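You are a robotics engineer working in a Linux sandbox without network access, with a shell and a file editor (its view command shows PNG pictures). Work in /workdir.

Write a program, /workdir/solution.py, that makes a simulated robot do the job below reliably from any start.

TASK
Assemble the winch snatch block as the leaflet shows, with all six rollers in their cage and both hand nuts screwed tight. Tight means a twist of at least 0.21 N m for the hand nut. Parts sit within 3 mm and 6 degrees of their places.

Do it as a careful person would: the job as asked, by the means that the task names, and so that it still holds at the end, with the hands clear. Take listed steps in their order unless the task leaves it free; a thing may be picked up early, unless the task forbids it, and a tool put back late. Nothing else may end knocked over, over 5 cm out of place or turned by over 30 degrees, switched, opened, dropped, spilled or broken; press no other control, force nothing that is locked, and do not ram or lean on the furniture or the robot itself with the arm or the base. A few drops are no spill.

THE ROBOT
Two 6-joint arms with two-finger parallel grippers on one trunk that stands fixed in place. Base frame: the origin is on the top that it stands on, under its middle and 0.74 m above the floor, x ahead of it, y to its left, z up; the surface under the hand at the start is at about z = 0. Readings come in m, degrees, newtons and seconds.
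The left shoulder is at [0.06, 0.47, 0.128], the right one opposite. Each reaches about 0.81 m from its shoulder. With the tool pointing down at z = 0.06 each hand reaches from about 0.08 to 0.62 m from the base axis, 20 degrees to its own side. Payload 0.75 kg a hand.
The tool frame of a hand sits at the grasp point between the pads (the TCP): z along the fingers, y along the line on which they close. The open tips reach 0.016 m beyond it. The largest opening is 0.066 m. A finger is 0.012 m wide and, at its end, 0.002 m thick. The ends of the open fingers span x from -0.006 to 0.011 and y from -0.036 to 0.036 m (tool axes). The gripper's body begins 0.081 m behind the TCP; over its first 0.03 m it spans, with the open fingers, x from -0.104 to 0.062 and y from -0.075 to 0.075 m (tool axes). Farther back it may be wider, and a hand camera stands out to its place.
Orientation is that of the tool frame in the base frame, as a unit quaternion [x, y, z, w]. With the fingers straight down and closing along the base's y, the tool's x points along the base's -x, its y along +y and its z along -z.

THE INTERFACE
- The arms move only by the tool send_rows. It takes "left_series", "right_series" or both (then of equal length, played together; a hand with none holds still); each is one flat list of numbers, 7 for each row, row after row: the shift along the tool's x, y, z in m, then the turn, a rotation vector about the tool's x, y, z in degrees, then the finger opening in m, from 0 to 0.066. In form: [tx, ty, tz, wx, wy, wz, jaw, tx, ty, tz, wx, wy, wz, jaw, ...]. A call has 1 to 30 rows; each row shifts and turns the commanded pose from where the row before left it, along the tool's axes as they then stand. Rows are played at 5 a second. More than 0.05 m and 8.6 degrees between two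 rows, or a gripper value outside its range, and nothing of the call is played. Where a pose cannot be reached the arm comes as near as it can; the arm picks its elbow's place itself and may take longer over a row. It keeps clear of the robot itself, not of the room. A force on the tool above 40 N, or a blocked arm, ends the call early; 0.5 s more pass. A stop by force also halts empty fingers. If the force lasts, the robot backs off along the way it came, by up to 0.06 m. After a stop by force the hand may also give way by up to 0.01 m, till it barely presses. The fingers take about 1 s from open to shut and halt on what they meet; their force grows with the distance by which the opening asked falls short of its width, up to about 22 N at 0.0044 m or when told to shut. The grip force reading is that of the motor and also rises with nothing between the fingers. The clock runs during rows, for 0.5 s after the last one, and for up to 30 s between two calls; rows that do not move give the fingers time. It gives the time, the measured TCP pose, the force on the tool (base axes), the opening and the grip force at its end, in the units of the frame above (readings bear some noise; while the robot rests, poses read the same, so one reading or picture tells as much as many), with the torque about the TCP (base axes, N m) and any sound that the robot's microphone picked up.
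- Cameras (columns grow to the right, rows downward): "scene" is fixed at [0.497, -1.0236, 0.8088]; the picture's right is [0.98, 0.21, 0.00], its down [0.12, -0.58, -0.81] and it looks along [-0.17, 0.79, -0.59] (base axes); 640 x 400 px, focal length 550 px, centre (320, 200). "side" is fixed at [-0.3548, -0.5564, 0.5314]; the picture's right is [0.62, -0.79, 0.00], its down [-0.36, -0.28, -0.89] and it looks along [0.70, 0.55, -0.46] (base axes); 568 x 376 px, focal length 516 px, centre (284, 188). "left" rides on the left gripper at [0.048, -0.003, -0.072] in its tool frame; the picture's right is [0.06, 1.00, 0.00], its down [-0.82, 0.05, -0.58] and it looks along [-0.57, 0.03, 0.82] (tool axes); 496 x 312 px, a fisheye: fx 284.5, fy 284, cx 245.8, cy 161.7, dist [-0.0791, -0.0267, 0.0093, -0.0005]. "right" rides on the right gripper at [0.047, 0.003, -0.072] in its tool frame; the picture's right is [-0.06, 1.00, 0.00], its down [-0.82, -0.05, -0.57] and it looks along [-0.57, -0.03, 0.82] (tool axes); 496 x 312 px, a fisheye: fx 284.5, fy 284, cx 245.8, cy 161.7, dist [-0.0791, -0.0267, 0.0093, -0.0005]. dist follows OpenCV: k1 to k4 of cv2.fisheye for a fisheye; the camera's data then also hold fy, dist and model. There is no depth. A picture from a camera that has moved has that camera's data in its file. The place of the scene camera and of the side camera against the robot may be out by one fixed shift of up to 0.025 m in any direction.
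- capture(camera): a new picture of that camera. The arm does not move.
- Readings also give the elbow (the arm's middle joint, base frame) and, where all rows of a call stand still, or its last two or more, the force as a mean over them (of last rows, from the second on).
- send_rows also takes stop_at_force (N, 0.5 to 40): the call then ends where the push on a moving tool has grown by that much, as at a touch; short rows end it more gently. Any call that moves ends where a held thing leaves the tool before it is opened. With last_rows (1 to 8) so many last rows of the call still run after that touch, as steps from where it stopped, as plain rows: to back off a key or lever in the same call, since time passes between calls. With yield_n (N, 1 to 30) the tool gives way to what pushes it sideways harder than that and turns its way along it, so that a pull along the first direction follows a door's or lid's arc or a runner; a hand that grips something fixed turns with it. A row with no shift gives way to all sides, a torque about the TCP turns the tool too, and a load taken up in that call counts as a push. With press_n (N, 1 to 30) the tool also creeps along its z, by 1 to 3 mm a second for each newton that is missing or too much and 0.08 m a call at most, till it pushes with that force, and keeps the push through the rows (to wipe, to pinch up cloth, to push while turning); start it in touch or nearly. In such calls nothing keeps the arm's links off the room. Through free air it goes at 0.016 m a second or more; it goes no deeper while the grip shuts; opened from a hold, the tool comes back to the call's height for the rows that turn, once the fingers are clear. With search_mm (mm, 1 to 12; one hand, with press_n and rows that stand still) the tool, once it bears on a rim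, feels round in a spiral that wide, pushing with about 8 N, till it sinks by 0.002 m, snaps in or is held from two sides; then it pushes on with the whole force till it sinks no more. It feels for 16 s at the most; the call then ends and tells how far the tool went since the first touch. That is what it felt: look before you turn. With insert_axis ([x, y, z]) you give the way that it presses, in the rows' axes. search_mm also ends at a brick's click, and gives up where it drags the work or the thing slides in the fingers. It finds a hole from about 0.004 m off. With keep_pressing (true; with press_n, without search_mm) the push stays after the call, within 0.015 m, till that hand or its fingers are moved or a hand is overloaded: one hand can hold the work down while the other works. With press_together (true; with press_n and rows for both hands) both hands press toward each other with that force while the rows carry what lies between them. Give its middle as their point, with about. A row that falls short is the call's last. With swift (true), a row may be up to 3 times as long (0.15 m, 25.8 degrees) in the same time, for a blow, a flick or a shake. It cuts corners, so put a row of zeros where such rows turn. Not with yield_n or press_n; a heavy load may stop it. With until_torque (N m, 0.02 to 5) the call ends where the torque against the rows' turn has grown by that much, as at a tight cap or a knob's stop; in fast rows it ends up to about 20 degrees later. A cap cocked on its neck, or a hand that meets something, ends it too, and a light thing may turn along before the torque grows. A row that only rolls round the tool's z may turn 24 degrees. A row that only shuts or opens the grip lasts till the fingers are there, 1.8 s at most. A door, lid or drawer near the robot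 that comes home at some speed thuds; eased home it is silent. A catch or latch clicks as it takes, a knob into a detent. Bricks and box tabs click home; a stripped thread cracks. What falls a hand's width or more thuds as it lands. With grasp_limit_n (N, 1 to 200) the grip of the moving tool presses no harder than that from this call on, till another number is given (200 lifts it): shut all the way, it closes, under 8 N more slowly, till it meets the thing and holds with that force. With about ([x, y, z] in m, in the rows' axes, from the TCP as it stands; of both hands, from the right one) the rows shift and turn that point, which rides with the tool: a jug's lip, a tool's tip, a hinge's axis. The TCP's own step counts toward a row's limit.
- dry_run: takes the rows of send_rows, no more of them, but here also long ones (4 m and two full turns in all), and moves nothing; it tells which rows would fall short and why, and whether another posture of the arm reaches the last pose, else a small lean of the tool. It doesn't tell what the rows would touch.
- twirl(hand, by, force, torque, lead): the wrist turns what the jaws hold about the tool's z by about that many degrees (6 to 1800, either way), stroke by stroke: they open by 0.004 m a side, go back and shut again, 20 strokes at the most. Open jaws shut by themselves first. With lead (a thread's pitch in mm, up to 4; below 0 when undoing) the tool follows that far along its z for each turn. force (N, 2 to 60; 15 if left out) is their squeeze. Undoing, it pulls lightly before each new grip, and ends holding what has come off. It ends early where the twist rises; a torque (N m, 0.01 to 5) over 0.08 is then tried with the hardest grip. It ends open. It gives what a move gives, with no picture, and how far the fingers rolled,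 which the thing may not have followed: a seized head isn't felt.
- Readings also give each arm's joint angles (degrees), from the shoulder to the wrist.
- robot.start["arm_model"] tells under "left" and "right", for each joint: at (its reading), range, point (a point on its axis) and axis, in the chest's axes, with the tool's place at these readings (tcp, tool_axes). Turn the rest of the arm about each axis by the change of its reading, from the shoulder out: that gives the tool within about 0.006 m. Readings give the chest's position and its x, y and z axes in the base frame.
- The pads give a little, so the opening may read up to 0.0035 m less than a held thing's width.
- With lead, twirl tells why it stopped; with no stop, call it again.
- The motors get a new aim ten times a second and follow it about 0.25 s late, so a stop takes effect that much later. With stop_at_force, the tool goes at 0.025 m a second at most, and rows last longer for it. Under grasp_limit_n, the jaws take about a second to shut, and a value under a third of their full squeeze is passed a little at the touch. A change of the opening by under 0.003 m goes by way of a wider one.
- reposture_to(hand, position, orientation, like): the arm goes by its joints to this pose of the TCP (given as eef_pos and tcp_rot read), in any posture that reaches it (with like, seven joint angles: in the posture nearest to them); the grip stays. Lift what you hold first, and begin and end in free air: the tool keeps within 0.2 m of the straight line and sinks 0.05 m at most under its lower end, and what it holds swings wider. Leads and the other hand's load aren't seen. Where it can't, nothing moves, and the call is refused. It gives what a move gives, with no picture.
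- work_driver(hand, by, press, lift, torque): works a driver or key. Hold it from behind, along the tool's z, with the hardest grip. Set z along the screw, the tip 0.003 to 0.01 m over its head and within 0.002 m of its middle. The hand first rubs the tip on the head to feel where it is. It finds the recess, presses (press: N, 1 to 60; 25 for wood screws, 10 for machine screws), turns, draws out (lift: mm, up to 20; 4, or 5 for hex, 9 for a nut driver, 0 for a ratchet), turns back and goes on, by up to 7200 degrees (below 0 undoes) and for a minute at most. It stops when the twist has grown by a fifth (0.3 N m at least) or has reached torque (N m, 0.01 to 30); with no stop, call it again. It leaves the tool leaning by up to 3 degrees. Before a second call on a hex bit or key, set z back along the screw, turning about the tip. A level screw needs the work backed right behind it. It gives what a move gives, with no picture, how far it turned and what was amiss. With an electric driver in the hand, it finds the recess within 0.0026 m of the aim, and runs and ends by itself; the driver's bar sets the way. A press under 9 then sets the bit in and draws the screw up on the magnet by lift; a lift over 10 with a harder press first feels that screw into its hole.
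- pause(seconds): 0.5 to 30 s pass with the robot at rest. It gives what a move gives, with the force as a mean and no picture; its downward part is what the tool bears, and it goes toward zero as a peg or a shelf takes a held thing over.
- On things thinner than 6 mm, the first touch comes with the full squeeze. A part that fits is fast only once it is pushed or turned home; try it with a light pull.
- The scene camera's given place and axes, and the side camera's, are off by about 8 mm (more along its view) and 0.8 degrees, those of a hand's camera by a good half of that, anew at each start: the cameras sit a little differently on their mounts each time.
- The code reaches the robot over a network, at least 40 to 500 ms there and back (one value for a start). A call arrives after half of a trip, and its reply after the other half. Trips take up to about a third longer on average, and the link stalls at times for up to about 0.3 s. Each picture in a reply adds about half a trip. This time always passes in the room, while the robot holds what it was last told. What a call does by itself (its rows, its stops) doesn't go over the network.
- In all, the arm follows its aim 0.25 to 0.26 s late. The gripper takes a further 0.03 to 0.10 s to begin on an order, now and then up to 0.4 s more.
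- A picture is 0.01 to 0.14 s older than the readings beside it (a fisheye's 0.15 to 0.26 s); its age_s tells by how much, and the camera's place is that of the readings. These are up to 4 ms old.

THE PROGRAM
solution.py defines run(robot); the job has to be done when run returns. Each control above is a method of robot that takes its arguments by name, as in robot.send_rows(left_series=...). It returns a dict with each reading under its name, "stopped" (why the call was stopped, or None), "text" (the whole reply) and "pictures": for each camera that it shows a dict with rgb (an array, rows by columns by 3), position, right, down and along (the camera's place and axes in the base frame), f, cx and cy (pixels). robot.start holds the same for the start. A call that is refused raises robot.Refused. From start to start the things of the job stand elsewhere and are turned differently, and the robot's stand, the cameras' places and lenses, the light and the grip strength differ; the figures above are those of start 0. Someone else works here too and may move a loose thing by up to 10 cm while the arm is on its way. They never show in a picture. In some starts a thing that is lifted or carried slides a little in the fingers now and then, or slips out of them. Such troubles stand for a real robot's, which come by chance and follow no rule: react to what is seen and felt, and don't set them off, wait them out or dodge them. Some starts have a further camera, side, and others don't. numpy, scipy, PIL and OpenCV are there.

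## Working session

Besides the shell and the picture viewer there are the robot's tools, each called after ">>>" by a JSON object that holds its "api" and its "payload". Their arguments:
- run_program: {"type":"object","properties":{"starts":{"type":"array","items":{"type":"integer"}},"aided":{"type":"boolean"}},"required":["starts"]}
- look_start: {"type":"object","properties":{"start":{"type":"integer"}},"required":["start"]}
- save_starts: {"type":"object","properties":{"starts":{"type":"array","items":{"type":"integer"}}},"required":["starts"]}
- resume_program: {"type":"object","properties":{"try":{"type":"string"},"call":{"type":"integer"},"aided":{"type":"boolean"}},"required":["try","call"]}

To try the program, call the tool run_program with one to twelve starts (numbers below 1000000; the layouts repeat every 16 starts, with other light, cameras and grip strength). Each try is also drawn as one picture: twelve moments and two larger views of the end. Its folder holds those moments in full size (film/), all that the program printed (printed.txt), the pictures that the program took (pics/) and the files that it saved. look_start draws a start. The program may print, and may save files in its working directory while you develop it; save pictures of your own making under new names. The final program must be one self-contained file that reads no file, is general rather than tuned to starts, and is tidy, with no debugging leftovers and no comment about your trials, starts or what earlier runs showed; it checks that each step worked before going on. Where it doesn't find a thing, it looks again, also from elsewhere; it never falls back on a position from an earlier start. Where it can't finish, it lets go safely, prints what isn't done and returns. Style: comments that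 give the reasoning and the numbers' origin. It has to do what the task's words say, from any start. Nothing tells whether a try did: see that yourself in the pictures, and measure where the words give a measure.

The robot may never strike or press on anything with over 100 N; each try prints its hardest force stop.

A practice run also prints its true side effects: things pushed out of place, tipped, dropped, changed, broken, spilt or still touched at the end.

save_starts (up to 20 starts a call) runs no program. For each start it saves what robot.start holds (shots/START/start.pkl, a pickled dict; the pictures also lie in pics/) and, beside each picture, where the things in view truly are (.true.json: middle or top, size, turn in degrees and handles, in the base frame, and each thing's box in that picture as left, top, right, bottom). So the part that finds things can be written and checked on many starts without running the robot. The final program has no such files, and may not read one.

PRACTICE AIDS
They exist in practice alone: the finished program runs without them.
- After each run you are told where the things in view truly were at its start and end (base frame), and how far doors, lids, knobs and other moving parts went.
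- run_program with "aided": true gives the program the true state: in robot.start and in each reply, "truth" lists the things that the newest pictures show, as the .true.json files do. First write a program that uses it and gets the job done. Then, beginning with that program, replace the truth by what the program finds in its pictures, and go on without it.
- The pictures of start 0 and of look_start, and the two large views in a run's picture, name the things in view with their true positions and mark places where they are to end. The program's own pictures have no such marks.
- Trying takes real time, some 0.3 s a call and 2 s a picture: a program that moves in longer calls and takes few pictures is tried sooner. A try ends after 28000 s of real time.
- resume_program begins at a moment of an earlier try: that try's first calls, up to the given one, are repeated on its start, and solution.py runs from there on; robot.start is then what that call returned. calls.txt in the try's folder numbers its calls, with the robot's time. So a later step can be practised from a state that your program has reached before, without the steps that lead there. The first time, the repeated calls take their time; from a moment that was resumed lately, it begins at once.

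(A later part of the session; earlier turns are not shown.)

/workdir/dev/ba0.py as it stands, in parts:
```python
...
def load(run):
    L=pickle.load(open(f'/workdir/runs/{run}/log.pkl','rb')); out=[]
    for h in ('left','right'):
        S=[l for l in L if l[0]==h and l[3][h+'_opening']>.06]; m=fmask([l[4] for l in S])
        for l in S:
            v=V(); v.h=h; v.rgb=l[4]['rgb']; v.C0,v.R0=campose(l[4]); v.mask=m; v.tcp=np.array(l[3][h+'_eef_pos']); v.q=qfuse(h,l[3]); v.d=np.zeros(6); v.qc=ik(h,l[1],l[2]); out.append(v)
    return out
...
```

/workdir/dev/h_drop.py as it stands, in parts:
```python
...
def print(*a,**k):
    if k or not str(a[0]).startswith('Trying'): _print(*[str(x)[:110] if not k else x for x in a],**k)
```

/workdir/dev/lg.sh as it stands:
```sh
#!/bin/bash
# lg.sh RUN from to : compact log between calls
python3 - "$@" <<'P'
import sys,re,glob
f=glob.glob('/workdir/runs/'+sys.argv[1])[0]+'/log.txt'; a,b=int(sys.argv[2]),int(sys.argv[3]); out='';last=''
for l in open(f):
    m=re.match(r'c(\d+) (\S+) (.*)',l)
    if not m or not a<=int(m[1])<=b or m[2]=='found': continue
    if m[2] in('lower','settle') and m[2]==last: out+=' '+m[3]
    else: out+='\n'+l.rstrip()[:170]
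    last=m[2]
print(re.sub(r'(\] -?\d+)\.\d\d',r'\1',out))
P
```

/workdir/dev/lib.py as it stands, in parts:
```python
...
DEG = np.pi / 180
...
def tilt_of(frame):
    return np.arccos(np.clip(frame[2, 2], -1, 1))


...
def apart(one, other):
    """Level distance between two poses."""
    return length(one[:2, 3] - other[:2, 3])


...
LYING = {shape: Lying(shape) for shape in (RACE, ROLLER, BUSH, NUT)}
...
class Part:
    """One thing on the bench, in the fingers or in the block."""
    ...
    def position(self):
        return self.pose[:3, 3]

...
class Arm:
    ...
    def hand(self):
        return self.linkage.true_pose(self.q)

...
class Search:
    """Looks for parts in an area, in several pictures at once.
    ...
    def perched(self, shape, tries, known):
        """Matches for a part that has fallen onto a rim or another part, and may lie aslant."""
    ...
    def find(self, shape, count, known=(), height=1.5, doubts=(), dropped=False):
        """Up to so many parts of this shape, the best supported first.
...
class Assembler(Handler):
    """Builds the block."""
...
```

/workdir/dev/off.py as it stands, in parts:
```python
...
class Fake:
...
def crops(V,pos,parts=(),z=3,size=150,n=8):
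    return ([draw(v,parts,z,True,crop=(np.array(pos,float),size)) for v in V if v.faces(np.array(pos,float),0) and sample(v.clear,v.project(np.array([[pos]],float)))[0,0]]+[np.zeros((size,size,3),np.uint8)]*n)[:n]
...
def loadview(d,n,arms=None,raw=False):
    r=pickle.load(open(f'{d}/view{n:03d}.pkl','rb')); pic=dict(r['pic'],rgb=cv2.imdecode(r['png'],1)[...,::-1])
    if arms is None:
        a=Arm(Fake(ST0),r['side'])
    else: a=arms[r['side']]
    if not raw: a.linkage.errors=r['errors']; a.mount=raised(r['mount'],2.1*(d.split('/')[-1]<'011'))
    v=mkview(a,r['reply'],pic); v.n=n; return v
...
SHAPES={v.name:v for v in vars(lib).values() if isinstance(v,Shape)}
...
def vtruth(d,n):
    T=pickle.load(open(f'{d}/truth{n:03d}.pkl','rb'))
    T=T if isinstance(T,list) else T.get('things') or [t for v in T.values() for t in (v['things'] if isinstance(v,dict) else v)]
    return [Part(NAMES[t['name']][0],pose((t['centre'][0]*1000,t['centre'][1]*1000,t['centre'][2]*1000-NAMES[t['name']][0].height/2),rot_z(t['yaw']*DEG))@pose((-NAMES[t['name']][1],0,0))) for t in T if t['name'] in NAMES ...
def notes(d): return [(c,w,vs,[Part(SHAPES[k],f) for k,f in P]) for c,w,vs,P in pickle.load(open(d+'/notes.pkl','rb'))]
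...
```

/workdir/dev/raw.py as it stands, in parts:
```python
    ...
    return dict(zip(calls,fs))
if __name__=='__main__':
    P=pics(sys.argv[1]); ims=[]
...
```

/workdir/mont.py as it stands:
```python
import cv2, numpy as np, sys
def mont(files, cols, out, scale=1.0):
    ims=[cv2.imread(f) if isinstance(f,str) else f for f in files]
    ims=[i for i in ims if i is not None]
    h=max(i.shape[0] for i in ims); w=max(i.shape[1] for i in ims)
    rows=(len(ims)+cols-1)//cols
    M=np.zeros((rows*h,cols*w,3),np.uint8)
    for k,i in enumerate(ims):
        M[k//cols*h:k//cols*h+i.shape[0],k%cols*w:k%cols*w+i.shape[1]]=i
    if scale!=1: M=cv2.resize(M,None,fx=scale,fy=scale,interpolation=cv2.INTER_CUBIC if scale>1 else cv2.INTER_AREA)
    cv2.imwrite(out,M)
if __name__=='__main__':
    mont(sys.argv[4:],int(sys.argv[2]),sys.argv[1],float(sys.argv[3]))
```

>>> {"api": "run_program", "payload": {"starts": [61,62,63,64,66,67,68,69,71,73], "aided": true}}

```text
start 61: the program ran to its end; ended at 1624 s after 1020 calls; force stops 0; side effects: none; picture: runs/024_start61/film.png
truly, at the start (base frame, m): lower cheek middle [0.357, 0.1, 0.031], turned 2.0 degrees; thrust washer middle [0.333, -0.133, 0.014], turned -90.0 degrees; thrust washer middle [0.333, -0.211, 0.014], turned -90.0 degrees; inner race middle [0.18, -0.318, 0.011], turned 56.0 degrees; rope sheave middle [0.182, 0.173, 0.011], turned 6.0 degrees; roller cage middle [0.299, 0.434, 0.014], turned -51.0 degrees; steel roller middle [0.338, -0.054, 0.01], turned -80.0 degrees; steel roller middle [0.223, -0.148, 0.01], turned -55.0 degrees; steel roller middle [0.194, 0.062, 0.01], turned -57.0 degrees; steel roller middle [0.423, 0.009, 0.01], turned -140.0 degrees;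 steel roller middle [0.191, -0.116, 0.01], turned -45.0 degrees; steel roller middle [0.257, -0.073, 0.01], turned -142.0 degrees; spacer bush middle [0.528, -0.186, 0.015], turned 16.0 degrees; anchor eye middle [0.469, -0.206, 0.012], turned -90.0 degrees; upper cheek middle [0.413, 0.277, 0.024], turned 10.0 degrees; hand nut middle [0.304, -0.348, 0.009], turned -65.0 degrees
truly, at the end (base frame, m): lower cheek middle [0.357, 0.1, 0.031], turned 3.0 degrees; thrust washer middle [0.319, 0.098, 0.01], turned -87.0 degrees; thrust washer middle [0.333, -0.211, 0.014], turned -90.0 degrees; inner race middle [0.318, 0.098, 0.023], turned 105.0 degrees; rope sheave middle [0.317, 0.098, 0.023], turned -22.0 degrees; roller cage middle [0.182, 0.377, 0.027], turned -96.0 degrees; steel roller middle [0.338, -0.054, 0.01], turned -80.0 degrees; steel roller middle [0.223, -0.148, 0.01], turned -55.0 degrees; steel roller middle [0.194, 0.062, 0.01], turned -57.0 degrees; steel roller middle [0.423, 0.009, 0.01], turned -140.0 degrees; steel roller middle [0.191, -0.116, 0.01], turned -45.0 degrees; steel roller middle [0.257, -0.073, 0.01], turned -142.0 degrees; spacer bush middle [0.528, -0.186, 0.015], turned 16.0 degrees; anchor eye middle [0.469, -0.206, 0.012], turned -90.0 degrees; upper cheek middle [0.413, 0.277, 0.024], turned 10.0 degrees; hand nut middle [0.304, -0.348, 0.009], turned -65.0 degrees
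Stopped, as no cage is to be seen. Not done: put in the cage, put in the roller, put in the roller, put in the

start 62: the program ran to its end; ended at 1586 s after 1005 calls; force stops 0; side effects: none; picture: runs/024_start62/film.png
truly, at the start (base frame, m): lower cheek middle [0.318, 0.131, 0.031], turned 176.0 degrees; thrust washer middle [0.333, -0.133, 0.014], turned -90.0 degrees; thrust washer middle [0.333, -0.211, 0.014], turned -90.0 degrees; inner race middle [0.315, -0.067, 0.011], turned 173.0 degrees; rope sheave middle [0.302, 0.415, 0.015], turned -91.0 degrees; roller cage middle [0.266, 0.312, 0.014], turned -11.0 degrees; steel roller middle [0.315, -0.404, 0.01], turned -71.0 degrees; steel roller middle [0.098, -0.144, 0.01], turned 161.0 degrees; steel roller middle [0.188, -0.097, 0.01], turned -8.0 degrees; steel roller middle [0.217, -0.006, 0.01], turned -15.0 degrees; steel roller middle [0.465, -0.062, 0.006], turned -176.0 degrees; steel roller middle [0.444, -0.158, 0.014], turned -81.0 degrees; spacer bush middle [0.403, -0.199, 0.019], turned -87.0 degrees; anchor eye middle [0.463, -0.258, 0.012], turned 93.0 degrees; upper cheek middle [0.435, 0.371, 0.024], turned -91.0 degrees; hand nut middle [0.421, -0.419, 0.009], turned -164.0 degrees
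truly, at the end (base frame, m): lower cheek middle [0.318, 0.131, 0.031], turned 176.0 degrees; thrust washer middle [0.333, -0.133, 0.014], turned -90.0 degrees; thrust washer middle [0.357, 0.129, 0.01], turned -63.0 degrees; inner race middle [0.356, 0.128, 0.023], turned -18.0 degrees; rope sheave middle [0.356, 0.13, 0.023], turned -140.0 degrees; roller cage middle [0.318, 0.036, 0.01], turned 99.0 degrees; steel roller middle [0.315, -0.404, 0.01], turned -71.0 degrees; steel roller middle [0.098, -0.144, 0.01], turned 161.0 degrees; steel roller middle [0.188, -0.097, 0.01], turned -8.0 degrees; steel roller middle [0.217, -0.006, 0.01], turned -15.0 degrees; steel roller middle [0.465, -0.062, 0.006], turned -176.0 degrees; steel roller middle [0.444, -0.158, 0.014], turned -81.0 degrees; spacer bush middle [0.403, -0.199, 0.019], turned -87.0 degrees; anchor eye middle [0.463, -0.258, 0.012], turned 93.0 degrees; upper cheek middle [0.435, 0.371, 0.024], turned -91.0 degrees; hand nut middle [0.421, -0.419, 0.009], turned -164.0 degrees
Stopped, as no cage is to be seen. Not done: put in the cage, put in the roller, put in the roller, put in the

start 63: the program ran to its end; ended at 1889 s after 1259 calls; force stops 0; side effects: none; picture: runs/024_start63/film.png
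truly, at the start (base frame, m): lower cheek middle [0.32, 0.109, 0.031], turned -89.0 degrees; thrust washer middle [0.333, -0.133, 0.014], turned -90.0 degrees; thrust washer middle [0.333, -0.211, 0.014], turned -90.0 degrees; inner race middle [0.324, -0.376, 0.011], turned 37.0 degrees; rope sheave middle [0.297, 0.339, 0.015], turned -14.0 degrees; roller cage middle [0.194, 0.182, 0.01], turned -178.0 degrees; steel roller middle [0.592, -0.199, 0.01], turned -138.0 degrees; steel roller middle [0.204, -0.184, 0.01], turned -9.0 degrees; steel roller middle [0.5, -0.365, 0.01], turned -163.0 degrees; steel roller middle [0.309, -0.261, 0.014], turned 89.0 degrees; steel roller middle [0.223, 0.01, 0.01], turned -165.0 degrees; steel roller middle [0.142, -0.246, 0.01], turned 0.0 degrees; spacer bush middle [0.278, -0.055, 0.015], turned -83.0 degrees; anchor eye middle [0.434, -0.159, 0.012], turned -116.0 degrees; upper cheek middle [0.487, 0.374, 0.024], turned 0.0 degrees; hand nut middle [0.266, -0.387, 0.009], turned -100.0 degrees
truly, at the end (base frame, m): lower cheek middle [0.32, 0.109, 0.031], turned -89.0 degrees; thrust washer middle [0.319, 0.148, 0.01], turned -92.0 degrees; thrust washer middle [0.319, 0.148, 0.036], turned 0.0 degrees; inner race middle [0.32, 0.148, 0.023], turned 156.0 degrees; rope sheave middle [0.32, 0.147, 0.023], turned -44.0 degrees; roller cage middle [0.319, 0.147, 0.022], turned -150.0 degrees; steel roller middle [0.319, 0.125, 0.024], turned -85.0 degrees; steel roller middle [0.3, 0.136, 0.024], turned 91.0 degrees; spacer bush middle [0.32, 0.053, 0.023], turned 122.0 degrees; anchor eye middle [0.321, 0.018, 0.015], turned -88.0 degrees; upper cheek middle [0.319, 0.117, 0.05], turned -89.0 degrees; hand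 nut middle [0.319, 0.148, 0.061], turned 24.0 degrees; hand nut middle [0.47, 0.097, 0.009], turned -132.0 degrees; orange t-shirt middle [0.331, 0.574, 0.036], its own corners (two of the hem, then the upper outer ends) [[0.253, 0.62, 0.006], [0.422, 0.627, 0.007], [0.383, 0.587, 0.006], [0.305, 0.568, 0.005]], the middle of its top edge [0.42, 0.539, 0.017], 18% lying open; sheave tray middle [0.371, 0.361, 0.006], turned -93.0 degrees; t-shirt basket middle [0.33, 0.662, 0.03], turned 180.0 degrees
The snatch block is assembled, and both hand nuts are tight.

start 64: the program ran to its end; ended at 1730 s after 1338 calls; force stops 0; side effects: none; picture: runs/024_start64/film.png
truly, at the start (base frame, m): lower cheek middle [0.198, 0.082, 0.031], turned -149.0 degrees; thrust washer middle [0.333, -0.133, 0.014], turned -90.0 degrees; thrust washer middle [0.333, -0.211, 0.014], turned -90.0 degrees; inner race middle [0.492, -0.219, 0.015], turned 173.0 degrees; rope sheave middle [0.303, 0.397, 0.015], turned -90.0 degrees; roller cage middle [0.421, 0.131, 0.01], turned 149.0 degrees; steel roller middle [0.456, -0.124, 0.014], turned -21.0 degrees; steel roller middle [0.321, -0.062, 0.01], turned -143.0 degrees; steel roller middle [0.322, -0.307, 0.014], turned 67.0 degrees; steel roller middle [0.196, -0.268, 0.01], turned -83.0 degrees; steel roller middle [0.222, -0.065, 0.01], turned -144.0 degrees; steel roller middle [0.299, -0.36, 0.01], turned -139.0 degrees; spacer bush middle [0.134, -0.269, 0.015], turned -171.0 degrees; anchor eye middle [0.12, -0.16, 0.008], turned -143.0 degrees; upper cheek middle [0.437, 0.354, 0.024], turned -90.0 degrees; hand nut middle [0.57, -0.202, 0.009], turned 167.0 degrees
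truly, at the end (base frame, m): lower cheek middle [0.198, 0.082, 0.031], turned -149.0 degrees; thrust washer middle [0.232, 0.102, 0.01], turned -149.0 degrees; thrust washer middle [0.232, 0.101, 0.036], turned -73.0 degrees; inner race middle [0.232, 0.101, 0.023], turned -113.0 degrees; rope sheave middle [0.232, 0.101, 0.023], turned -114.0 degrees; roller cage middle [0.232, 0.102, 0.022], turned 90.0 degrees; steel roller middle [0.214, 0.113, 0.024], turned 56.0 degrees; steel roller middle [0.252, 0.091, 0.024], turned 174.0 degrees; steel roller middle [0.234, 0.078, 0.024], turned -51.0 degrees; steel roller middle [0.213, 0.09, 0.024], turned -125.0 degrees; spacer bush middle [0.15, 0.053, 0.023], turned 87.0 degrees; anchor eye middle [0.119, 0.035, 0.015], turned -149.0 degrees; upper cheek middle [0.207, 0.086, 0.05], turned -149.0 degrees; hand nut middle [0.232, 0.102, 0.061], turned 145.0 degrees; hand nut middle [0.388, -0.376, 0.009], turned 16.0 degrees; orange t-shirt middle [0.331, 0.574, 0.036], its own corners (two of the hem, then the upper outer ends) [[0.253, 0.62, 0.006], [0.422, 0.627, 0.007], [0.383, 0.587, 0.006], [0.305, 0.568, 0.005]], the middle of its top edge [0.419, 0.539, 0.017], 18% lying open
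The snatch block is assembled, and both hand nuts are tight.

start 66: the program ran to its end; ended at 1163 s after 1077 calls; force stops 0; side effects: none; picture: runs/024_start66/film.png
truly, at the start (base frame, m): lower cheek middle [0.301, 0.083, 0.031], turned -100.0 degrees; thrust washer middle [0.333, -0.133, 0.014], turned -90.0 degrees; thrust washer middle [0.333, -0.211, 0.014], turned -90.0 degrees; inner race middle [0.43, -0.034, 0.011], turned 90.0 degrees; rope sheave middle [0.291, 0.385, 0.015], turned -89.0 degrees; roller cage middle [0.451, 0.102, 0.01], turned 83.0 degrees; steel roller middle [0.574, -0.237, 0.01], turned -124.0 degrees; steel roller middle [0.485, -0.301, 0.014], turned -4.0 degrees; steel roller middle [0.197, -0.131, 0.01], turned 97.0 degrees; steel roller middle [0.181, 0.055, 0.01], turned 176.0 degrees; steel roller middle [0.228, -0.157, 0.01], turned -6.0 degrees; steel roller middle [0.326, -0.379, 0.01], turned 169.0 degrees; spacer bush middle [0.418, 0.177, 0.015], turned 161.0 degrees; anchor eye middle [0.469, -0.206, 0.012], turned -90.0 degrees; upper cheek middle [0.504, 0.371, 0.024], turned -1.0 degrees; hand nut middle [0.176, -0.276, 0.009], turned -124.0 degrees
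truly, at the end (base frame, m): lower cheek middle [0.3, 0.083, 0.031], turned -100.0 degrees; thrust washer middle [0.333, -0.133, 0.014], turned -90.0 degrees; thrust washer middle [0.307, 0.121, 0.01], turned -39.0 degrees; inner race middle [0.307, 0.121, 0.023], turned 95.0 degrees; rope sheave middle [0.308, 0.121, 0.023], turned -115.0 degrees; roller cage middle [0.307, 0.121, 0.022], turned 81.0 degrees; steel roller middle [0.311, 0.143, 0.024], turned -124.0 degrees; steel roller middle [0.327, 0.13, 0.024], turned 76.0 degrees; steel roller middle [0.304, 0.099, 0.024], turned 55.0 degrees; steel roller middle [0.325, 0.107, 0.024], turned -151.0 degrees; steel roller middle [0.228, -0.157, 0.01], turned -6.0 degrees; steel roller middle [0.166, 0.39, 0.006], turned -89.0 degrees; spacer bush middle [0.418, 0.177, 0.015], turned 161.0 degrees; anchor eye middle [0.469, -0.206, 0.012], turned -90.0 degrees; upper cheek middle [0.504, 0.371, 0.024], turned -1.0 degrees; hand nut middle [0.176, -0.276, 0.009], turned -124.0 degrees
Stopped, as there is no way to grip the lying roller. Not done: put in the roller, put in the roller, put in t

start 67: the program ran to its end; ended at 1872 s after 1558 calls; force stops 0; side effects: none; picture: runs/024_start67/film.png
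truly, at the start (base frame, m): lower cheek middle [0.335, 0.09, 0.031], turned -91.0 degrees; thrust washer middle [0.333, -0.133, 0.014], turned -90.0 degrees; thrust washer middle [0.333, -0.211, 0.014], turned -90.0 degrees; inner race middle [0.478, -0.018, 0.011], turned -174.0 degrees; rope sheave middle [0.297, 0.342, 0.015], turned -89.0 degrees; roller cage middle [0.213, 0.106, 0.01], turned -101.0 degrees; steel roller middle [0.445, 0.106, 0.01], turned 69.0 degrees; steel roller middle [0.462, -0.311, 0.014], turned -32.0 degrees; steel roller middle [0.224, -0.013, 0.01], turned 63.0 degrees; steel roller middle [0.33, -0.286, 0.014], turned 121.0 degrees; steel roller middle [0.324, -0.315, 0.014], turned -41.0 degrees; steel roller middle [0.192, -0.092, 0.01], turned -38.0 degrees; spacer bush middle [0.467, -0.1, 0.019], turned -101.0 degrees; anchor eye middle [0.457, -0.191, 0.012], turned -136.0 degrees; upper cheek middle [0.429, 0.366, 0.024], turned -89.0 degrees; hand nut middle [0.471, 0.061, 0.009], turned 110.0 degrees
truly, at the end (base frame, m): lower cheek middle [0.335, 0.09, 0.031], turned -91.0 degrees; thrust washer middle [0.336, 0.129, 0.036], turned -76.0 degrees; thrust washer middle [0.336, 0.129, 0.01], turned -31.0 degrees; inner race middle [0.336, 0.129, 0.023], turned -148.0 degrees; rope sheave middle [0.335, 0.129, 0.023], turned -60.0 degrees; roller cage middle [0.336, 0.129, 0.022], turned -151.0 degrees; steel roller middle [0.336, 0.152, 0.024], turned 24.0 degrees; steel roller middle [0.317, 0.142, 0.024], turned 60.0 degrees; steel roller middle [0.355, 0.118, 0.024], turned 108.0 degrees; steel roller middle [0.336, 0.107, 0.024], turned 120.0 degrees; steel roller middle [0.355, 0.141, 0.024], turned 94.0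 degrees; steel roller middle [0.317, 0.119, 0.024], turned 159.0 degrees; spacer bush middle [0.334, 0.035, 0.023], turned -73.0 degrees; anchor eye middle [0.334, -0.001, 0.015], turned -91.0 degrees; upper cheek middle [0.336, 0.099, 0.05], turned -91.0 degrees; hand nut middle [0.471, 0.061, 0.009], turned 110.0 degrees
The snatch block is assembled, and both hand nuts are tight.

start 68: the program ran to its end; ended at 936 s after 614 calls; force stops 0; side effects: none; picture: runs/024_start68/film.png
truly, at the start (base frame, m): lower cheek middle [0.32, 0.095, 0.031], turned -90.0 degrees; thrust washer middle [0.333, -0.133, 0.014], turned -90.0 degrees; thrust washer middle [0.333, -0.211, 0.014], turned -90.0 degrees; inner race middle [0.427, -0.371, 0.011], turned 40.0 degrees; rope sheave middle [0.296, 0.358, 0.015], turned 8.0 degrees; roller cage middle [0.179, 0.214, 0.01], turned -107.0 degrees; steel roller middle [0.487, -0.049, 0.01], turned -133.0 degrees; steel roller middle [0.489, -0.292, 0.014], turned 54.0 degrees; steel roller middle [0.35, -0.339, 0.01], turned 103.0 degrees; steel roller middle [0.174, -0.244, 0.01], turned 168.0 degrees; steel roller middle [0.227, 0.07, 0.01], turned -167.0 degrees; steel roller middle [0.134, -0.22, 0.01], turned 92.0 degrees; spacer bush middle [0.414, 0.106, 0.015], turned 75.0 degrees; anchor eye middle [0.324, -0.05, 0.008], turned -179.0 degrees; upper cheek middle [0.484, 0.396, 0.024], turned -20.0 degrees; hand nut middle [0.491, 0.024, 0.009], turned 81.0 degrees
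truly, at the end (base frame, m): lower cheek middle [0.32, 0.095, 0.031], turned -90.0 degrees; thrust washer middle [0.333, -0.133, 0.014], turned -90.0 degrees; thrust washer middle [0.32, 0.134, 0.01], turned 0.0 degrees; inner race middle [0.32, 0.133, 0.023], turned 100.0 degrees; rope sheave middle [0.32, 0.133, 0.023], turned -22.0 degrees; roller cage middle [0.32, 0.133, 0.022], turned -90.0 degrees; steel roller middle [0.321, 0.111, 0.024], turned 6.0 degrees; steel roller middle [0.489, -0.292, 0.014], turned 54.0 degrees; steel roller middle [0.382, 0.205, 0.006], turned 179.0 degrees; steel roller middle [0.174, -0.244, 0.01], turned 168.0 degrees; steel roller middle [0.227, 0.07, 0.01], turned -167.0 degrees; steel roller middle [0.34, 0.123, 0.024], turned 19.0 degrees; spacer bush middle [0.414, 0.106, 0.015], turned 75.0 degrees; anchor eye middle [0.324, -0.05, 0.008], turned -179.0 degrees; upper cheek middle [0.484, 0.396, 0.024], turned -20.0 degrees; hand nut middle [0.491, 0.024, 0.009], turned 81.0 degrees
Stopped, as there is no way to grip the roller. Not done: put in the roller, put in the roller, put in the rol

start 69: the program ran to its end; ended at 1702 s after 1190 calls; force stops 0; side effects: none; picture: runs/024_start69/film.png
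truly, at the start (base frame, m): lower cheek middle [0.252, 0.107, 0.031], turned -165.0 degrees; thrust washer middle [0.333, -0.133, 0.014], turned -90.0 degrees; thrust washer middle [0.333, -0.211, 0.014], turned -90.0 degrees; inner race middle [0.403, -0.382, 0.011], turned -133.0 degrees; rope sheave middle [0.298, 0.394, 0.015], turned -91.0 degrees; roller cage middle [0.451, 0.033, 0.01], turned 173.0 degrees; steel roller middle [0.46, -0.044, 0.01], turned 143.0 degrees; steel roller middle [0.109, -0.356, 0.01], turned -140.0 degrees; steel roller middle [0.314, -0.359, 0.01], turned -49.0 degrees; steel roller middle [0.198, -0.036, 0.01], turned 145.0 degrees; steel roller middle [0.456, -0.288, 0.014], turned 134.0 degrees; steel roller middle [0.392, -0.119, 0.014], turned 136.0 degrees; spacer bush middle [0.585, -0.204, 0.015], turned -29.0 degrees; anchor eye middle [0.471, -0.164, 0.012], turned -98.0 degrees; upper cheek middle [0.432, 0.349, 0.024], turned -91.0 degrees; hand nut middle [0.217, -0.212, 0.009], turned -66.0 degrees
truly, at the end (base frame, m): lower cheek middle [0.252, 0.107, 0.031], turned -165.0 degrees; thrust washer middle [0.333, -0.133, 0.014], turned -90.0 degrees; thrust washer middle [0.29, 0.116, 0.01], turned 125.0 degrees; inner race middle [0.29, 0.117, 0.023], turned -28.0 degrees; rope sheave middle [0.289, 0.116, 0.023], turned -121.0 degrees; roller cage middle [0.289, 0.117, 0.022], turned -166.0 degrees; steel roller middle [0.283, 0.095, 0.024], turned -169.0 degrees; steel roller middle [0.523, 0.174, 0.006], turned 174.0 degrees; steel roller middle [0.267, 0.112, 0.024], turned 92.0 degrees; steel roller middle [0.305, 0.101, 0.024], turned 177.0 degrees; steel roller middle [0.296, 0.137, 0.024], turned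 46.0 degrees; steel roller middle [0.311, 0.122, 0.024], turned 82.0 degrees; spacer bush middle [0.585, -0.204, 0.015], turned -29.0 degrees; anchor eye middle [0.471, -0.164, 0.012], turned -98.0 degrees; upper cheek middle [0.432, 0.349, 0.024], turned -91.0 degrees; hand nut middle [0.217, -0.212, 0.009], turned -66.0 degrees
Stopped, as there is no way to grip the roller. Not done: put in the roller, put in the washer, put in the bus

start 71: the program ran to its end; ended at 1880 s after 1304 calls; force stops 0; side effects: none; picture: runs/024_start71/film.png
truly, at the start (base frame, m): lower cheek middle [0.192, 0.103, 0.031], turned 172.0 degrees; thrust washer middle [0.333, -0.133, 0.014], turned -90.0 degrees; thrust washer middle [0.333, -0.211, 0.014], turned -90.0 degrees; inner race middle [0.434, -0.002, 0.011], turned -168.0 degrees; rope sheave middle [0.305, 0.41, 0.015], turned -90.0 degrees; roller cage middle [0.203, 0.25, 0.01], turned 95.0 degrees; steel roller middle [0.297, -0.377, 0.01], turned -129.0 degrees; steel roller middle [0.48, 0.017, 0.01], turned -28.0 degrees; steel roller middle [0.201, -0.413, 0.01], turned -71.0 degrees; steel roller middle [0.24, -0.381, 0.01], turned -34.0 degrees; steel roller middle [0.26, -0.054, 0.01], turned 176.0 degrees; steel roller middle [0.495, -0.118, 0.014], turned 5.0 degrees; spacer bush middle [0.341, -0.071, 0.015], turned -171.0 degrees; anchor eye middle [0.451, -0.23, 0.012], turned 151.0 degrees; upper cheek middle [0.439, 0.367, 0.024], turned -90.0 degrees; hand nut middle [0.478, -0.357, 0.009], turned 104.0 degrees
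truly, at the end (base frame, m): lower cheek middle [0.192, 0.103, 0.031], turned 172.0 degrees; thrust washer middle [0.231, 0.097, 0.01], turned -8.0 degrees; thrust washer middle [0.347, 0.164, 0.002], turned -27.0 degrees; inner race middle [0.231, 0.097, 0.023], turned -175.0 degrees; rope sheave middle [0.232, 0.097, 0.023], turned -128.0 degrees; roller cage middle [0.171, 0.047, 0.025], turned 94.0 degrees; steel roller middle [0.297, -0.377, 0.01], turned -129.0 degrees; steel roller middle [0.48, 0.017, 0.01], turned -28.0 degrees; steel roller middle [0.201, -0.413, 0.01], turned -71.0 degrees; steel roller middle [0.24, -0.381, 0.01], turned -34.0 degrees; steel roller middle [0.26, -0.054, 0.01], turned 176.0 degrees; steel roller middle [0.495, -0.118, 0.014], turned 5.0 degrees; spacer bush middle [0.341, -0.071, 0.015], turned -171.0 degrees; anchor eye middle [0.451, -0.23, 0.012], turned 151.0 degrees; upper cheek middle [0.439, 0.367, 0.024], turned -90.0 degrees; hand nut middle [0.478, -0.357, 0.009], turned 104.0 degrees
Stopped, as no cage is to be seen. Not done: put in the cage, put in the roller, put in the roller, put in the

start 73: the program ran to its end; ended at 1417 s after 1270 calls; force stops 0; side effects: none; picture: runs/024_start73/film.png
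truly, at the start (base frame, m): lower cheek middle [0.286, 0.088, 0.031], turned 57.0 degrees; thrust washer middle [0.333, -0.133, 0.014], turned -90.0 degrees; thrust washer middle [0.333, -0.211, 0.014], turned -90.0 degrees; inner race middle [0.389, -0.058, 0.011], turned -87.0 degrees; rope sheave middle [0.303, 0.397, 0.015], turned -90.0 degrees; roller cage middle [0.181, 0.312, 0.01], turned 139.0 degrees; steel roller middle [0.226, -0.214, 0.01], turned 31.0 degrees; steel roller middle [0.483, 0.167, 0.01], turned 19.0 degrees; steel roller middle [0.203, -0.073, 0.01], turned -64.0 degrees; steel roller middle [0.426, 0.024, 0.01], turned 102.0 degrees; steel roller middle [0.385, -0.186, 0.014], turned -33.0 degrees; steel roller middle [0.35, -0.286, 0.014], turned -42.0 degrees; spacer bush middle [0.457, -0.033, 0.015], turned -10.0 degrees; anchor eye middle [0.46, -0.198, 0.012], turned 92.0 degrees; upper cheek middle [0.485, 0.406, 0.024], turned 173.0 degrees; hand nut middle [0.152, -0.065, 0.009], turned 25.0 degrees
truly, at the end (base frame, m): lower cheek middle [0.287, 0.088, 0.031], turned 57.0 degrees; thrust washer middle [0.266, 0.056, 0.01], turned -63.0 degrees; thrust washer middle [0.266, 0.056, 0.036], turned 147.0 degrees; inner race middle [0.266, 0.056, 0.023], turned -75.0 degrees; rope sheave middle [0.266, 0.057, 0.023], turned -137.0 degrees; roller cage middle [0.266, 0.056, 0.022], turned 174.0 degrees; steel roller middle [0.275, 0.036, 0.024], turned 141.0 degrees; steel roller middle [0.243, 0.059, 0.024], turned 93.0 degrees; steel roller middle [0.279, 0.073, 0.024], turned -120.0 degrees; steel roller middle [0.253, 0.038, 0.024], turned -13.0 degrees; steel roller middle [0.288, 0.053, 0.024], turned -67.0 degrees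; steel roller middle [0.257, 0.077, 0.024], turned 43.0 degrees; spacer bush middle [0.316, 0.135, 0.023], turned -51.0 degrees; anchor eye middle [0.335, 0.165, 0.015], turned 58.0 degrees; upper cheek middle [0.282, 0.081, 0.05], turned 58.0 degrees; hand nut middle [0.166, 0.116, 0.009], turned 110.0 degrees
The snatch block is assembled, and both hand nuts are tight.
```

```bash
cd /workdir
cat > dev/drops.py <<'E'
import glob,re,sys
for f in sorted(glob.glob(f'/workdir/runs/{sys.argv[1]}*/log.txt')):
    print('==',f.split('/')[-2]); on=False; out=''; last=''
    for l in open(f):
        w=l.split()
        if len(w)<2 or not re.match(r'c\d+',w[0]): print(l.rstrip()[:150]); continue
        if w[1]=='DROP': on=True; out=w[0]+' '+re.sub(r' \[.*','',' '.join(w[2:]))+':'; nf=0
        elif w[1]=='STATE' and on: print('  ',out[:330],'OK'); on=False
        elif w[1]=='found' and on and nf<2:
            m=re.match(r'c\d+ found (v\d+) (.*) s\S+ \[\S+ \S+ (\S+)\]\[(\S+) (\S+) \S+\] (\S+)',l); nf+=1
            out+=f' {m[1]}{" lying"*m[2].startswith("ly")} z{float(m[3]):.0f} t{(float(m[4])**2+float(m[5])**2)**.5:.0f} e{m[6]}'
        elif w[1]=='SETBACK' and 'purpose' not in l:
            t=' '.join(w[2:]).replace('the ','')[:38]
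            if on: out+=' ;'+(t if t!=last else '"')
            else: print('   other',w[0],t)
            last=t
    if on: print('  ',out[:330],'FAILED')
E
python3 dev/drops.py 024
```

```text
== 024_start61
   other c181 sheave is not where it was
   c366 cage rim: v58 z3 t0 e0.09 v83 z14 t1 e0.15 ;no cage is to be seen ;" ;" ;" ;" ;" ;" OK
== 024_start62
   c242 inner race bare: v44 z-2 t7 e0.43 OK
   c351 cage block: v58 z18 t1 e0.20 v83 z1 t0 e0.19 ;no cage is to be seen ;" ;" ;" ;" ;" ;" OK
== 024_start63
   c144 washer bare: v34 z11 t8 e0.57 OK
   c970 bush edge: v119 z-2 t35 e0.15 v119 lying z1 t0 e0.53 OK
== 024_start64
   c150 washer bare: v34 z-1 t0 e0.67 OK
   c277 sheave part: v48 z12 t14 e0.47 OK
   c607 roller edge: v85 z8 t0 e0.44 OK
   c922 bush rim: v126 z-12 t3 e0.19 v126 lying z1 t0 e0.60 OK
   other c1064 right arm stopped: stopped in row 9 (r
   c1258 hand nut bare: v160 z-0 t0 e0.53 OK
== 024_start66
   c442 roller bare: v62 z1 t0 e0.17 v62 z4 t0 e0.16 OK
   other c758 fingers met something on their way rou
   c851 roller rim: v110 z-0 t0 e0.18 v110 z4 t0 e0.16 ;left arm stopped: pose out of reach ;there is no way to grip lying roller ;" ;" ;" ;" OK
== 024_start67
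   c145 washer bare: v34 z-1 t0 e0.70 OK
   c280 sheave block: v48 z-20 t1 e0.21 v73 z30 t35 e0.37 OK
   c494 inner race part: v87 z15 t4 e0.51 OK
   c595 cage block: v99 z33 t2 e0.47 OK
   c834 roller edge: v128 z0 t0 e0.20 v128 lying z-2 t0 e0.14 OK
== 024_start68
   c580 roller edge: v75 z3 t5 e0.42 ;there is no way to grip roller ;" ;" ;" ;" ;" ;" OK
== 024_start69
   c147 washer bare: v34 z11 t12 e0.46 v34 z-2 t0 e0.15 OK
   c479 cage bare: v82 z-0 t0 e0.48 OK
   c665 roller edge: v104 z20 t27 e0.19 v104 lying z-1 t0 e0.28 OK
   c981 roller edge: v138 z5 t4 e0.16 v138 lying z7 t13 e0.16 OK
   other c1186 there is no way to grip roller
   other c1186 there is no way to grip roller
   other c1186 there is no way to grip roller
   other c1186 there is no way to grip roller
   other c1186 there is no way to grip roller
   other c1186 there is no way to grip roller
   other c1186 there is no way to grip roller
   other c1186 there is no way to grip roller
== 024_start71
   c150 washer edge: v34 z6 t0 e0.43 ;fingers met something on their way rou v41 z6 t0 e0.42 ;" ;" ;" ;" ;washer has slipped OK
   c650 cage edge: v101 z4 t0 e0.08 v126 z5 t0 e0.16 ;no cage is to be seen ;" ;" ;" ;" ;" ;" OK
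== 024_start73
   c260 cage block: v47 z48 t34 e0.35 OK
   other c682 right arm stopped: stopped in row 2 (r
   c807 bush block: v113 z33 t1 e0.51 OK
   c993 upper cheek rim: v132 z7 t7 e0.64 OK
   c1092 hand nut edge: v144 z-2 t0 e0.37 ;hand nut has slipped v152 z-2 t0 e0.45 OK
```

```bash
cd /workdir && sed -n 70,120p dev/off.py; cat dev/pics.py; cat dev/tru.py
```

```text
    if not raw: a.linkage.errors=r['errors']; a.mount=raised(r['mount'],2.1*(d.split('/')[-1]<'011'))
    v=mkview(a,r['reply'],pic); v.n=n; return v
ST0=pickle.load(open('/workdir/shots/0/start.pkl','rb'))
SHAPES={v.name:v for v in vars(lib).values() if isinstance(v,Shape)}
for v in LYING.values(): v.name='lying '+v.name; SHAPES[v.name]=v
def restock(d,cls=None):
    b=(cls or Bench)(Fake(pickle.load(open(d+'/start.pkl','rb')))); arms={a.side:a for a in b.arms}
    V=[loadview(d,n,arms,True) for n in range(sum(map(len,SURVEY.values())))]; b.survey=lambda:V; b.take_stock(); return b,V
def stocked(d,n=21):
    d='/workdir/runs/'+d; s=pickle.load(open(d+'/state_stock.pkl','rb')); st=pickle.load(open(d+'/start.pkl','rb')); arms={}
    for ad,ld in s['arms']:
        a=Arm(Fake(st),ad['side']); a.mount=ad['mount']; a.linkage.errors=ld['errors']; arms[a.side]=a
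    return [loadview(d,k,arms,True) for k in range(n)],[Part(SHAPES[k],f) for k,f,*_ in s['loose']]
def vtruth(d,n):
    T=pickle.load(open(f'{d}/truth{n:03d}.pkl','rb'))
    T=T if isinstance(T,list) else T.get('things') or [t for v in T.values() for t in (v['things'] if isinstance(v,dict) else v)]
    return [Part(NAMES[t['name']][0],pose((t['centre'][0]*1000,t['centre'][1]*1000,t['centre'][2]*1000-NAMES[t['name']][0].height/2),rot_z(t['yaw']*DEG))@pose((-NAMES[t['name']][1],0,0))) for t in T if t['name'] in NAMES]
def notes(d): return [(c,w,vs,[Part(SHAPES[k],f) for k,f in P]) for c,w,vs,P in pickle.load(open(d+'/notes.pkl','rb'))]
lib.note=lib.pz=lambda *a:None
# usage: pics.py rundir size zoom view[:note] ...   crops round the noted part with the noted poses drawn
from off import *
d=glob.glob('/workdir/runs/'+sys.argv[1])[0]; size,z=int(sys.argv[2]),int(sys.argv[3]); N=pickle.load(open(d+'/notes.pkl','rb')); ims=[]
args=[]
for a in sys.argv[4:]: args+=[a] if a[0].isdigit() else [f'{n[2][-1]}:{a}' for n in N if n[1]==a]
for a in args:
    n,_,w=a.partition(':'); n=int(n); v=loadview(d,n); m=[x for x in N if n in x[2] and w in x[1]]
    P=[Part(SHAPES[k],f) for k,f in m[-1][3]] if m else []
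    c=apply(P[0].pose,(0,0,P[0].shape.height*.7)) if P else v.hand[:3,3]
    im=draw(v,P,z,crop=(c,size) if size else None); cv2.putText(im,f'{n} {m[-1][1] if m else ""}',(2,12),0,.45,(255,255,0)); ims.append(im)
mont(ims,max(1,min(len(ims),1600//ims[0].shape[1])),'/workdir/v/a.png')
# tru.py RUN name views... : truth of named things at these views
import sys,pickle,glob
d=glob.glob('/workdir/runs/'+sys.argv[1])[0]
for n in sys.argv[3:]:
    try: T=pickle.load(open(f'{d}/truth{int(n):03d}.pkl','rb'))
    except FileNotFoundError: continue
    T=T if isinstance(T,list) else T.get('things') or [t for v in T.values() for t in (v['things'] if isinstance(v,dict) else v)]
    print(n,'; '.join(f"{[round(c*1000) for c in t['centre']]} z{[round(c*1000) for c in t['foot_top_z']]} y{t['yaw']:.0f}" for t in T if sys.argv[2] in t['name']))
```

```bash
cd /workdir && cat > /tmp/c1.py <<'E'
from off import *
ims=[]
for run,v0,pos in ((61,58,(182,377,20)),(62,58,(318,36,10)),(71,101,(171,47,20)),(68,75,(382,205,6)),(69,138,(523,174,6)),(66,110,(166,390,6)),(71,34,None),(63,34,None),(69,34,None)):
    d=f'/workdir/runs/024_start{run}'; P=[]
    if pos is None: P=[n for n in notes(d) if n[1]=='found' and v0 in n[2]][0][3]; pos=P[0].position
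    V=[loadview(d,n) for n in range(v0-4,v0+1)]
    ims+=crops(V,pos,P,2,190,4)
mont(ims,8,'/workdir/v/a.png')
E
./py /tmp/c1.py; ./py dev/tru.py 024_start71 washer 34 41;  ./py dev/tru.py 024_start63 washer 34;  ./py dev/tru.py 024_start69 washer 34; dev/lg.sh 024_start71 180 200 | cut -c1-200
```

```text
34 [333, -133, 14] z[12, 16] y-90; [183, 159, 8] z[-1, 17] y-70
41 [333, -133, 14] z[12, 16] y-90; [183, 159, 8] z[-1, 17] y-70
34 [362, 149, 13] z[6, 21] y-78; [333, -211, 14] z[12, 16] y-90
34 [333, -133, 14] z[12, 16] y-90; [309, 78, 13] z[6, 21] y22

c182 pick washer s0.52 [182.5 158.0 6.3][-0.0 0.0 -0.0] left 9.38 335.28 0.00
c185 sighted v35 washer s0.58 [182.8 157.2 6.7][-0.1 -0.0 -0.0] 25
c186 lower [-0.8 -0.7 -22.0] 5 [-0.4 0.8 -7.0] 5 [-0.4 0.0 -1.5] 4 [-0.6 -0.0 0.1] 4
c190 sighted v36 washer s0.39 [182.7 157.0 7.0][-0.1 -0.0 -0.0] 32
c192 lower [-0.0 -0.6 -11.4] 5 [0.2 -0.1 -7.7] 4 [-0.3 0.4 -3.2] 5 [-0.3 0.3 -2.8] 14
c195 SETBACK the fingers met something on their way round the washer
```

View /workdir/v/a.png

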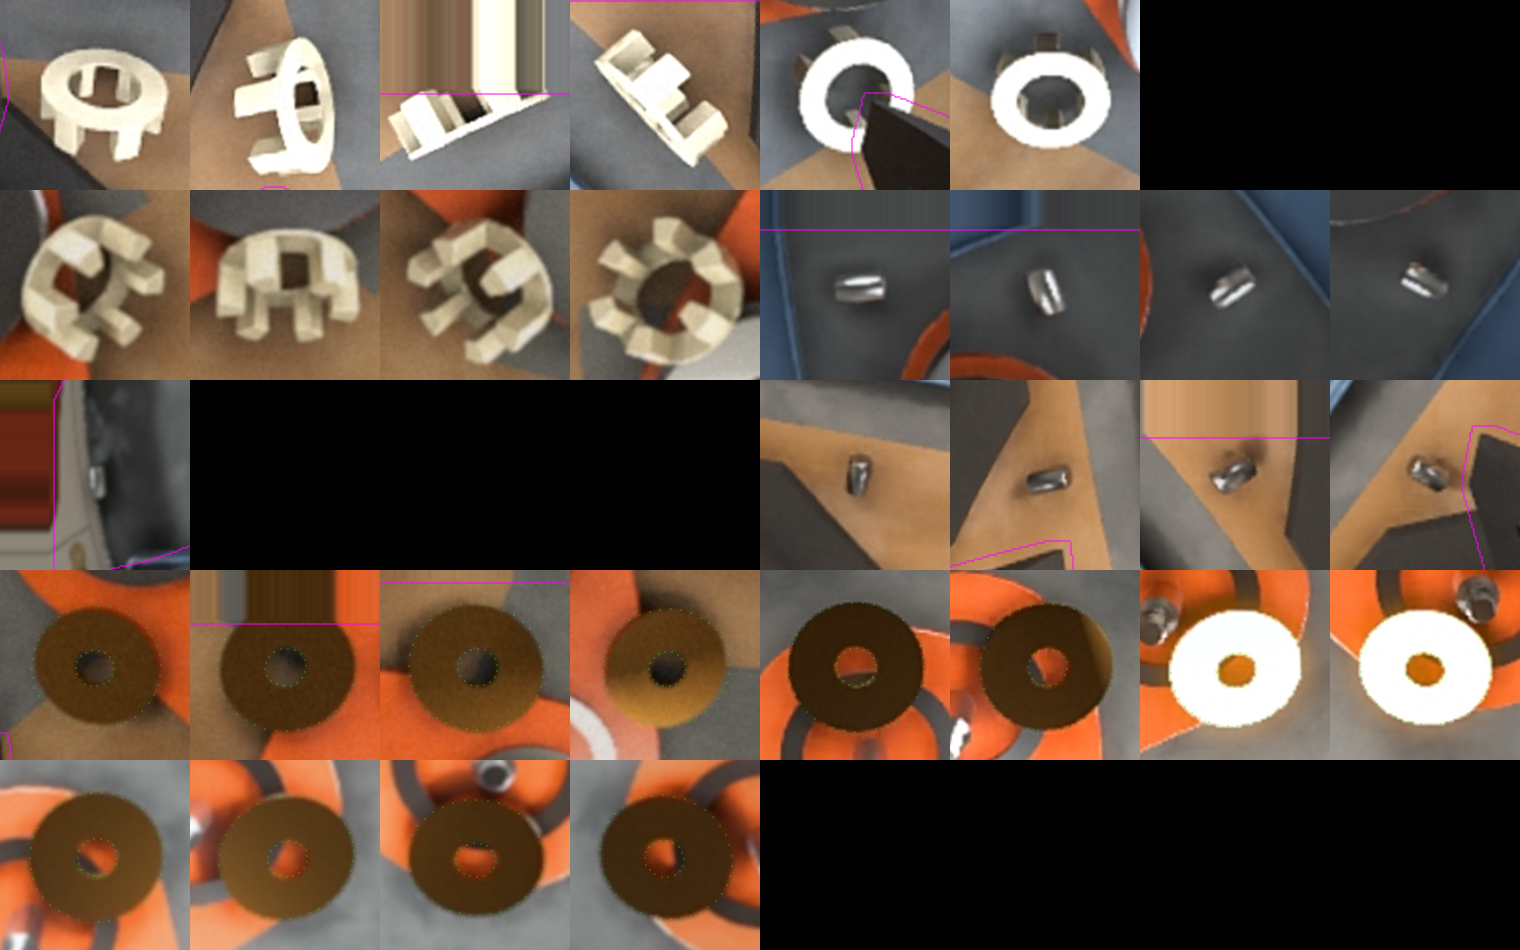

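```bash
cd /workdir && cat > dev/refind.py <<'E'
# refind.py RUNPREFIX [start...] : repeats the search after each DROP offline
from off import *
import re,os
def bench_at(d,call):
    S=[pickle.load(open(f,'rb')) for f in glob.glob(d+'/state_*.pkl')]; s=max((x for x in S if x['calls']<=call),key=lambda x:x['calls'])
    b=Assembler(Fake(pickle.load(open(d+'/start.pkl','rb'))))
    for k in('trays','loose','block'): setattr(b,k,[Part(SHAPES[n],f) for n,f,*_ in s[k]])
    return b
def cases(prefix):
    for d in sorted(glob.glob(f'/workdir/runs/{prefix}*')):
        N=notes(d)
        for i,n in enumerate(N):
            if n[1]=='DROP':
                f=next((m for m in N[i:] if m[1]=='found'),None)
                if not f: continue
                b=bench_at(d,n[0]); sh=f[3][0].shape.upright
                st=max(pickle.load(open(x,'rb'))['calls'] for x in glob.glob(d+'/state_*.pkl') if pickle.load(open(x,'rb'))['calls']<=n[0])
                p0=next(m for m in N if m[1]=='pick' and m[0]>=st)[3][0]
                b.loose.remove(min((p for p in b.loose if p.shape.upright is sh),key=lambda p:apart(p.pose,p0.pose)))
                V=[loadview(d,k) for k in f[2]]; c=np.mean([v.hand[:2,3] for v in V],0)
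                T=[t for t in vtruth(d,f[2][-1]) if t.shape is sh and not any(p.shape.upright is sh and apart(p.pose,t.pose)<5 for p in b.loose+b.block)]
                yield d,f[2][-1],b,sh,Search(V,(c-160,(320,320))),T
def txt(p,T): return f"{'ly'*(p.shape is not p.shape.upright)}{'' if T and apart(p.pose,T[0].pose)<14 else 'F'+str(p.position[:2].round().astype(int))} z{p.position[2]:.1f} t{tilt_of(p.pose)/DEG:.0f} e{p.evidence:.2f}"
if __name__=='__main__':
  for d,n,b,sh,S,T in cases(sys.argv[1]):
    K=b.loose+b.block; t0=time.time(); o=''
    for s in [sh]+([LYING[sh]] if sh in LYING else []):
        F=S.find(s,1,K,2); P=sorted(S.perched(s,5 if s is sh else 12,K),key=lambda p:-p.evidence)
        o+=' | '+' / '.join(txt(x[0],T) if x else '-' for x in (F,P))
    print(d[-2:],n,sh.name,T[0].position.round() if T else '',o,f'{time.time()-t0:.0f}s')
E
./py dev/refind.py 024
```

```text
61 58 cage [182. 377.  17.]  |  z3.1 t0 e0.09 /  z13.4 t7 e0.06 2s
62 44 inner race [278. 231.   0.]  |  z-0.7 t0 e0.43 /  z-1.5 t7 e0.42 | ly z-0.1 t0 e0.26 / lyF[280 247] z2.6 t34 e0.24 3s
62 58 cage [318.  36.   0.]  |  z0.5 t0 e0.15 /  z17.9 t1 e0.20 2s
63 34 washer [362. 149.  11.]  | F[250 276] z-1.8 t0 e0.16 /  z10.8 t8 e0.57 1s
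63 119 bush [251. 188.  -2.]  |  z-2.6 t0 e0.15 /  z4.5 t46 e0.15 | ly z1.0 t0 e0.54 / ly z1.1 t2 e0.49 5s
64 34 washer [ 333. -133.   12.]  | F[209 243] z-1.2 t0 e0.67 / F[209 243] z-1.3 t0 e0.61 1s
64 48 sheave [449. 118.  14.]  | F[474 125] z3.7 t0 e0.14 /  z11.7 t14 e0.47 1s
64 85 roller [ 456. -124.    4.]  | F[ 265 -114] z-0.3 t0 e0.17 / F[117  30] z7.9 t0 e0.45 | lyF[266 -88] z1.6 t0 e0.14 / lyF[ 231 -106] z2.8 t1 e0.09 3s
64 126 bush [ 200. -244.   -2.]  |  z-2.4 t0 e0.14 / F[ 149 -146] z-11.7 t3 e0.20 | ly z0.6 t0 e0.60 / ly z0.8 t2 e0.56 6s
64 160 hand nut [156. -27.   0.]  |  z-0.4 t0 e0.53 /  z-0.5 t2 e0.46 | ly z-0.3 t0 e0.30 / lyF[143  49] z25.0 t9 e0.07 4s
66 62 roller [ 228. -157.    0.]  | F[196 194] z1.2 t0 e0.16 / F[285 148] z45.1 t14 e0.16 | lyF[197 198] z0.2 t0 e0.35 / lyF[206 202] z1.2 t11 e0.22 4s
66 110 roller [ 228. -157.    0.]  | F[241 234] z4.3 t0 e0.16 / F[398 221] z33.3 t26 e0.12 | lyF[167 388] z1.1 t0 e0.54 / lyF[166 388] z0.6 t6 e0.47 3s
67 34 washer [184.  39.   0.]  |  z-1.3 t0 e0.70 /  z-1.3 t1 e0.64 1s
67 48 sheave [293.  97.  30.]  | F[406 182] z-2.4 t0 e0.10 / F[183  34] z-20.4 t1 e0.21 1s
67 87 inner race [432. 392.  17.]  | F[552 397] z4.5 t0 e0.15 /  z15.1 t4 e0.51 | lyF[544 301] z2.4 t0 e0.03 / ly z10.8 t14 e0.27 4s
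67 99 cage [331. 172.  33.]  | F[459  77] z4.3 t0 e0.06 /  z33.3 t2 e0.47 2s
67 128 roller [ 462. -311.    4.]  | F[430 115] z0.4 t0 e0.21 / F[442  90] z35.6 t8 e0.08 | lyF[159 216] z-0.3 t0 e0.13 / lyF[372 344] z9.1 t9 e0.10 4s
68 75 roller [382. 205.  -4.]  | F[419 302] z-0.9 t0 e0.16 / F[227  68] z2.6 t5 e0.42 | ly z-0.7 t0 e0.43 / ly z-1.0 t1 e0.37 4s
69 34 washer [309.  78.  11.]  | F[423 196] z12.0 t0 e0.10 /  z10.7 t12 e0.46 1s
69 82 cage [298.   9.   0.]  |  z-0.3 t0 e0.49 /  z-0.3 t0 e0.43 3s
69 104 roller [331.   4.  -4.]  | F[445 -30] z-0.7 t0 e0.16 / F[215 -18] z29.7 t10 e0.15 | ly z-0.0 t0 e0.27 / ly z0.2 t6 e0.22 4s
69 138 roller [523. 174.  -4.]  | F[320  25] z0.5 t0 e0.15 / F[386 273] z43.5 t4 e0.14 | lyF[225 248] z1.1 t0 e0.15 / lyF[179 109] z6.8 t13 e0.16 4s
71 34 washer [183. 159.   6.]  |  z6.4 t0 e0.43 / F[137 108] z37.5 t19 e0.13 1s
71 101 cage [171.  47.  15.]  | F[ 254 -100] z3.7 t0 e0.09 /  z17.3 t3 e0.07 2s
73 47 cage [253.  83.  47.]  | - /  z48.5 t34 e0.35 2s
73 113 bush [313.  58.  33.]  | F[164 -49] z4.3 t0 e0.12 /  z32.7 t1 e0.51 | lyF[169 -48] z-0.1 t0 e0.01 / lyF[ 249 -110] z-4.3 t24 e0.01 5s
73 132 upper cheek [454. 193.   9.]  |  z6.8 t0 e0.34 /  z7.4 t7 e0.65 2s
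73 144 hand nut [275. 198.   0.]  |  z-2.0 t0 e0.37 /  z-2.4 t4 e0.32 | ly z-3.7 t0 e0.31 / ly z-8.2 t5 e0.26 6s
```

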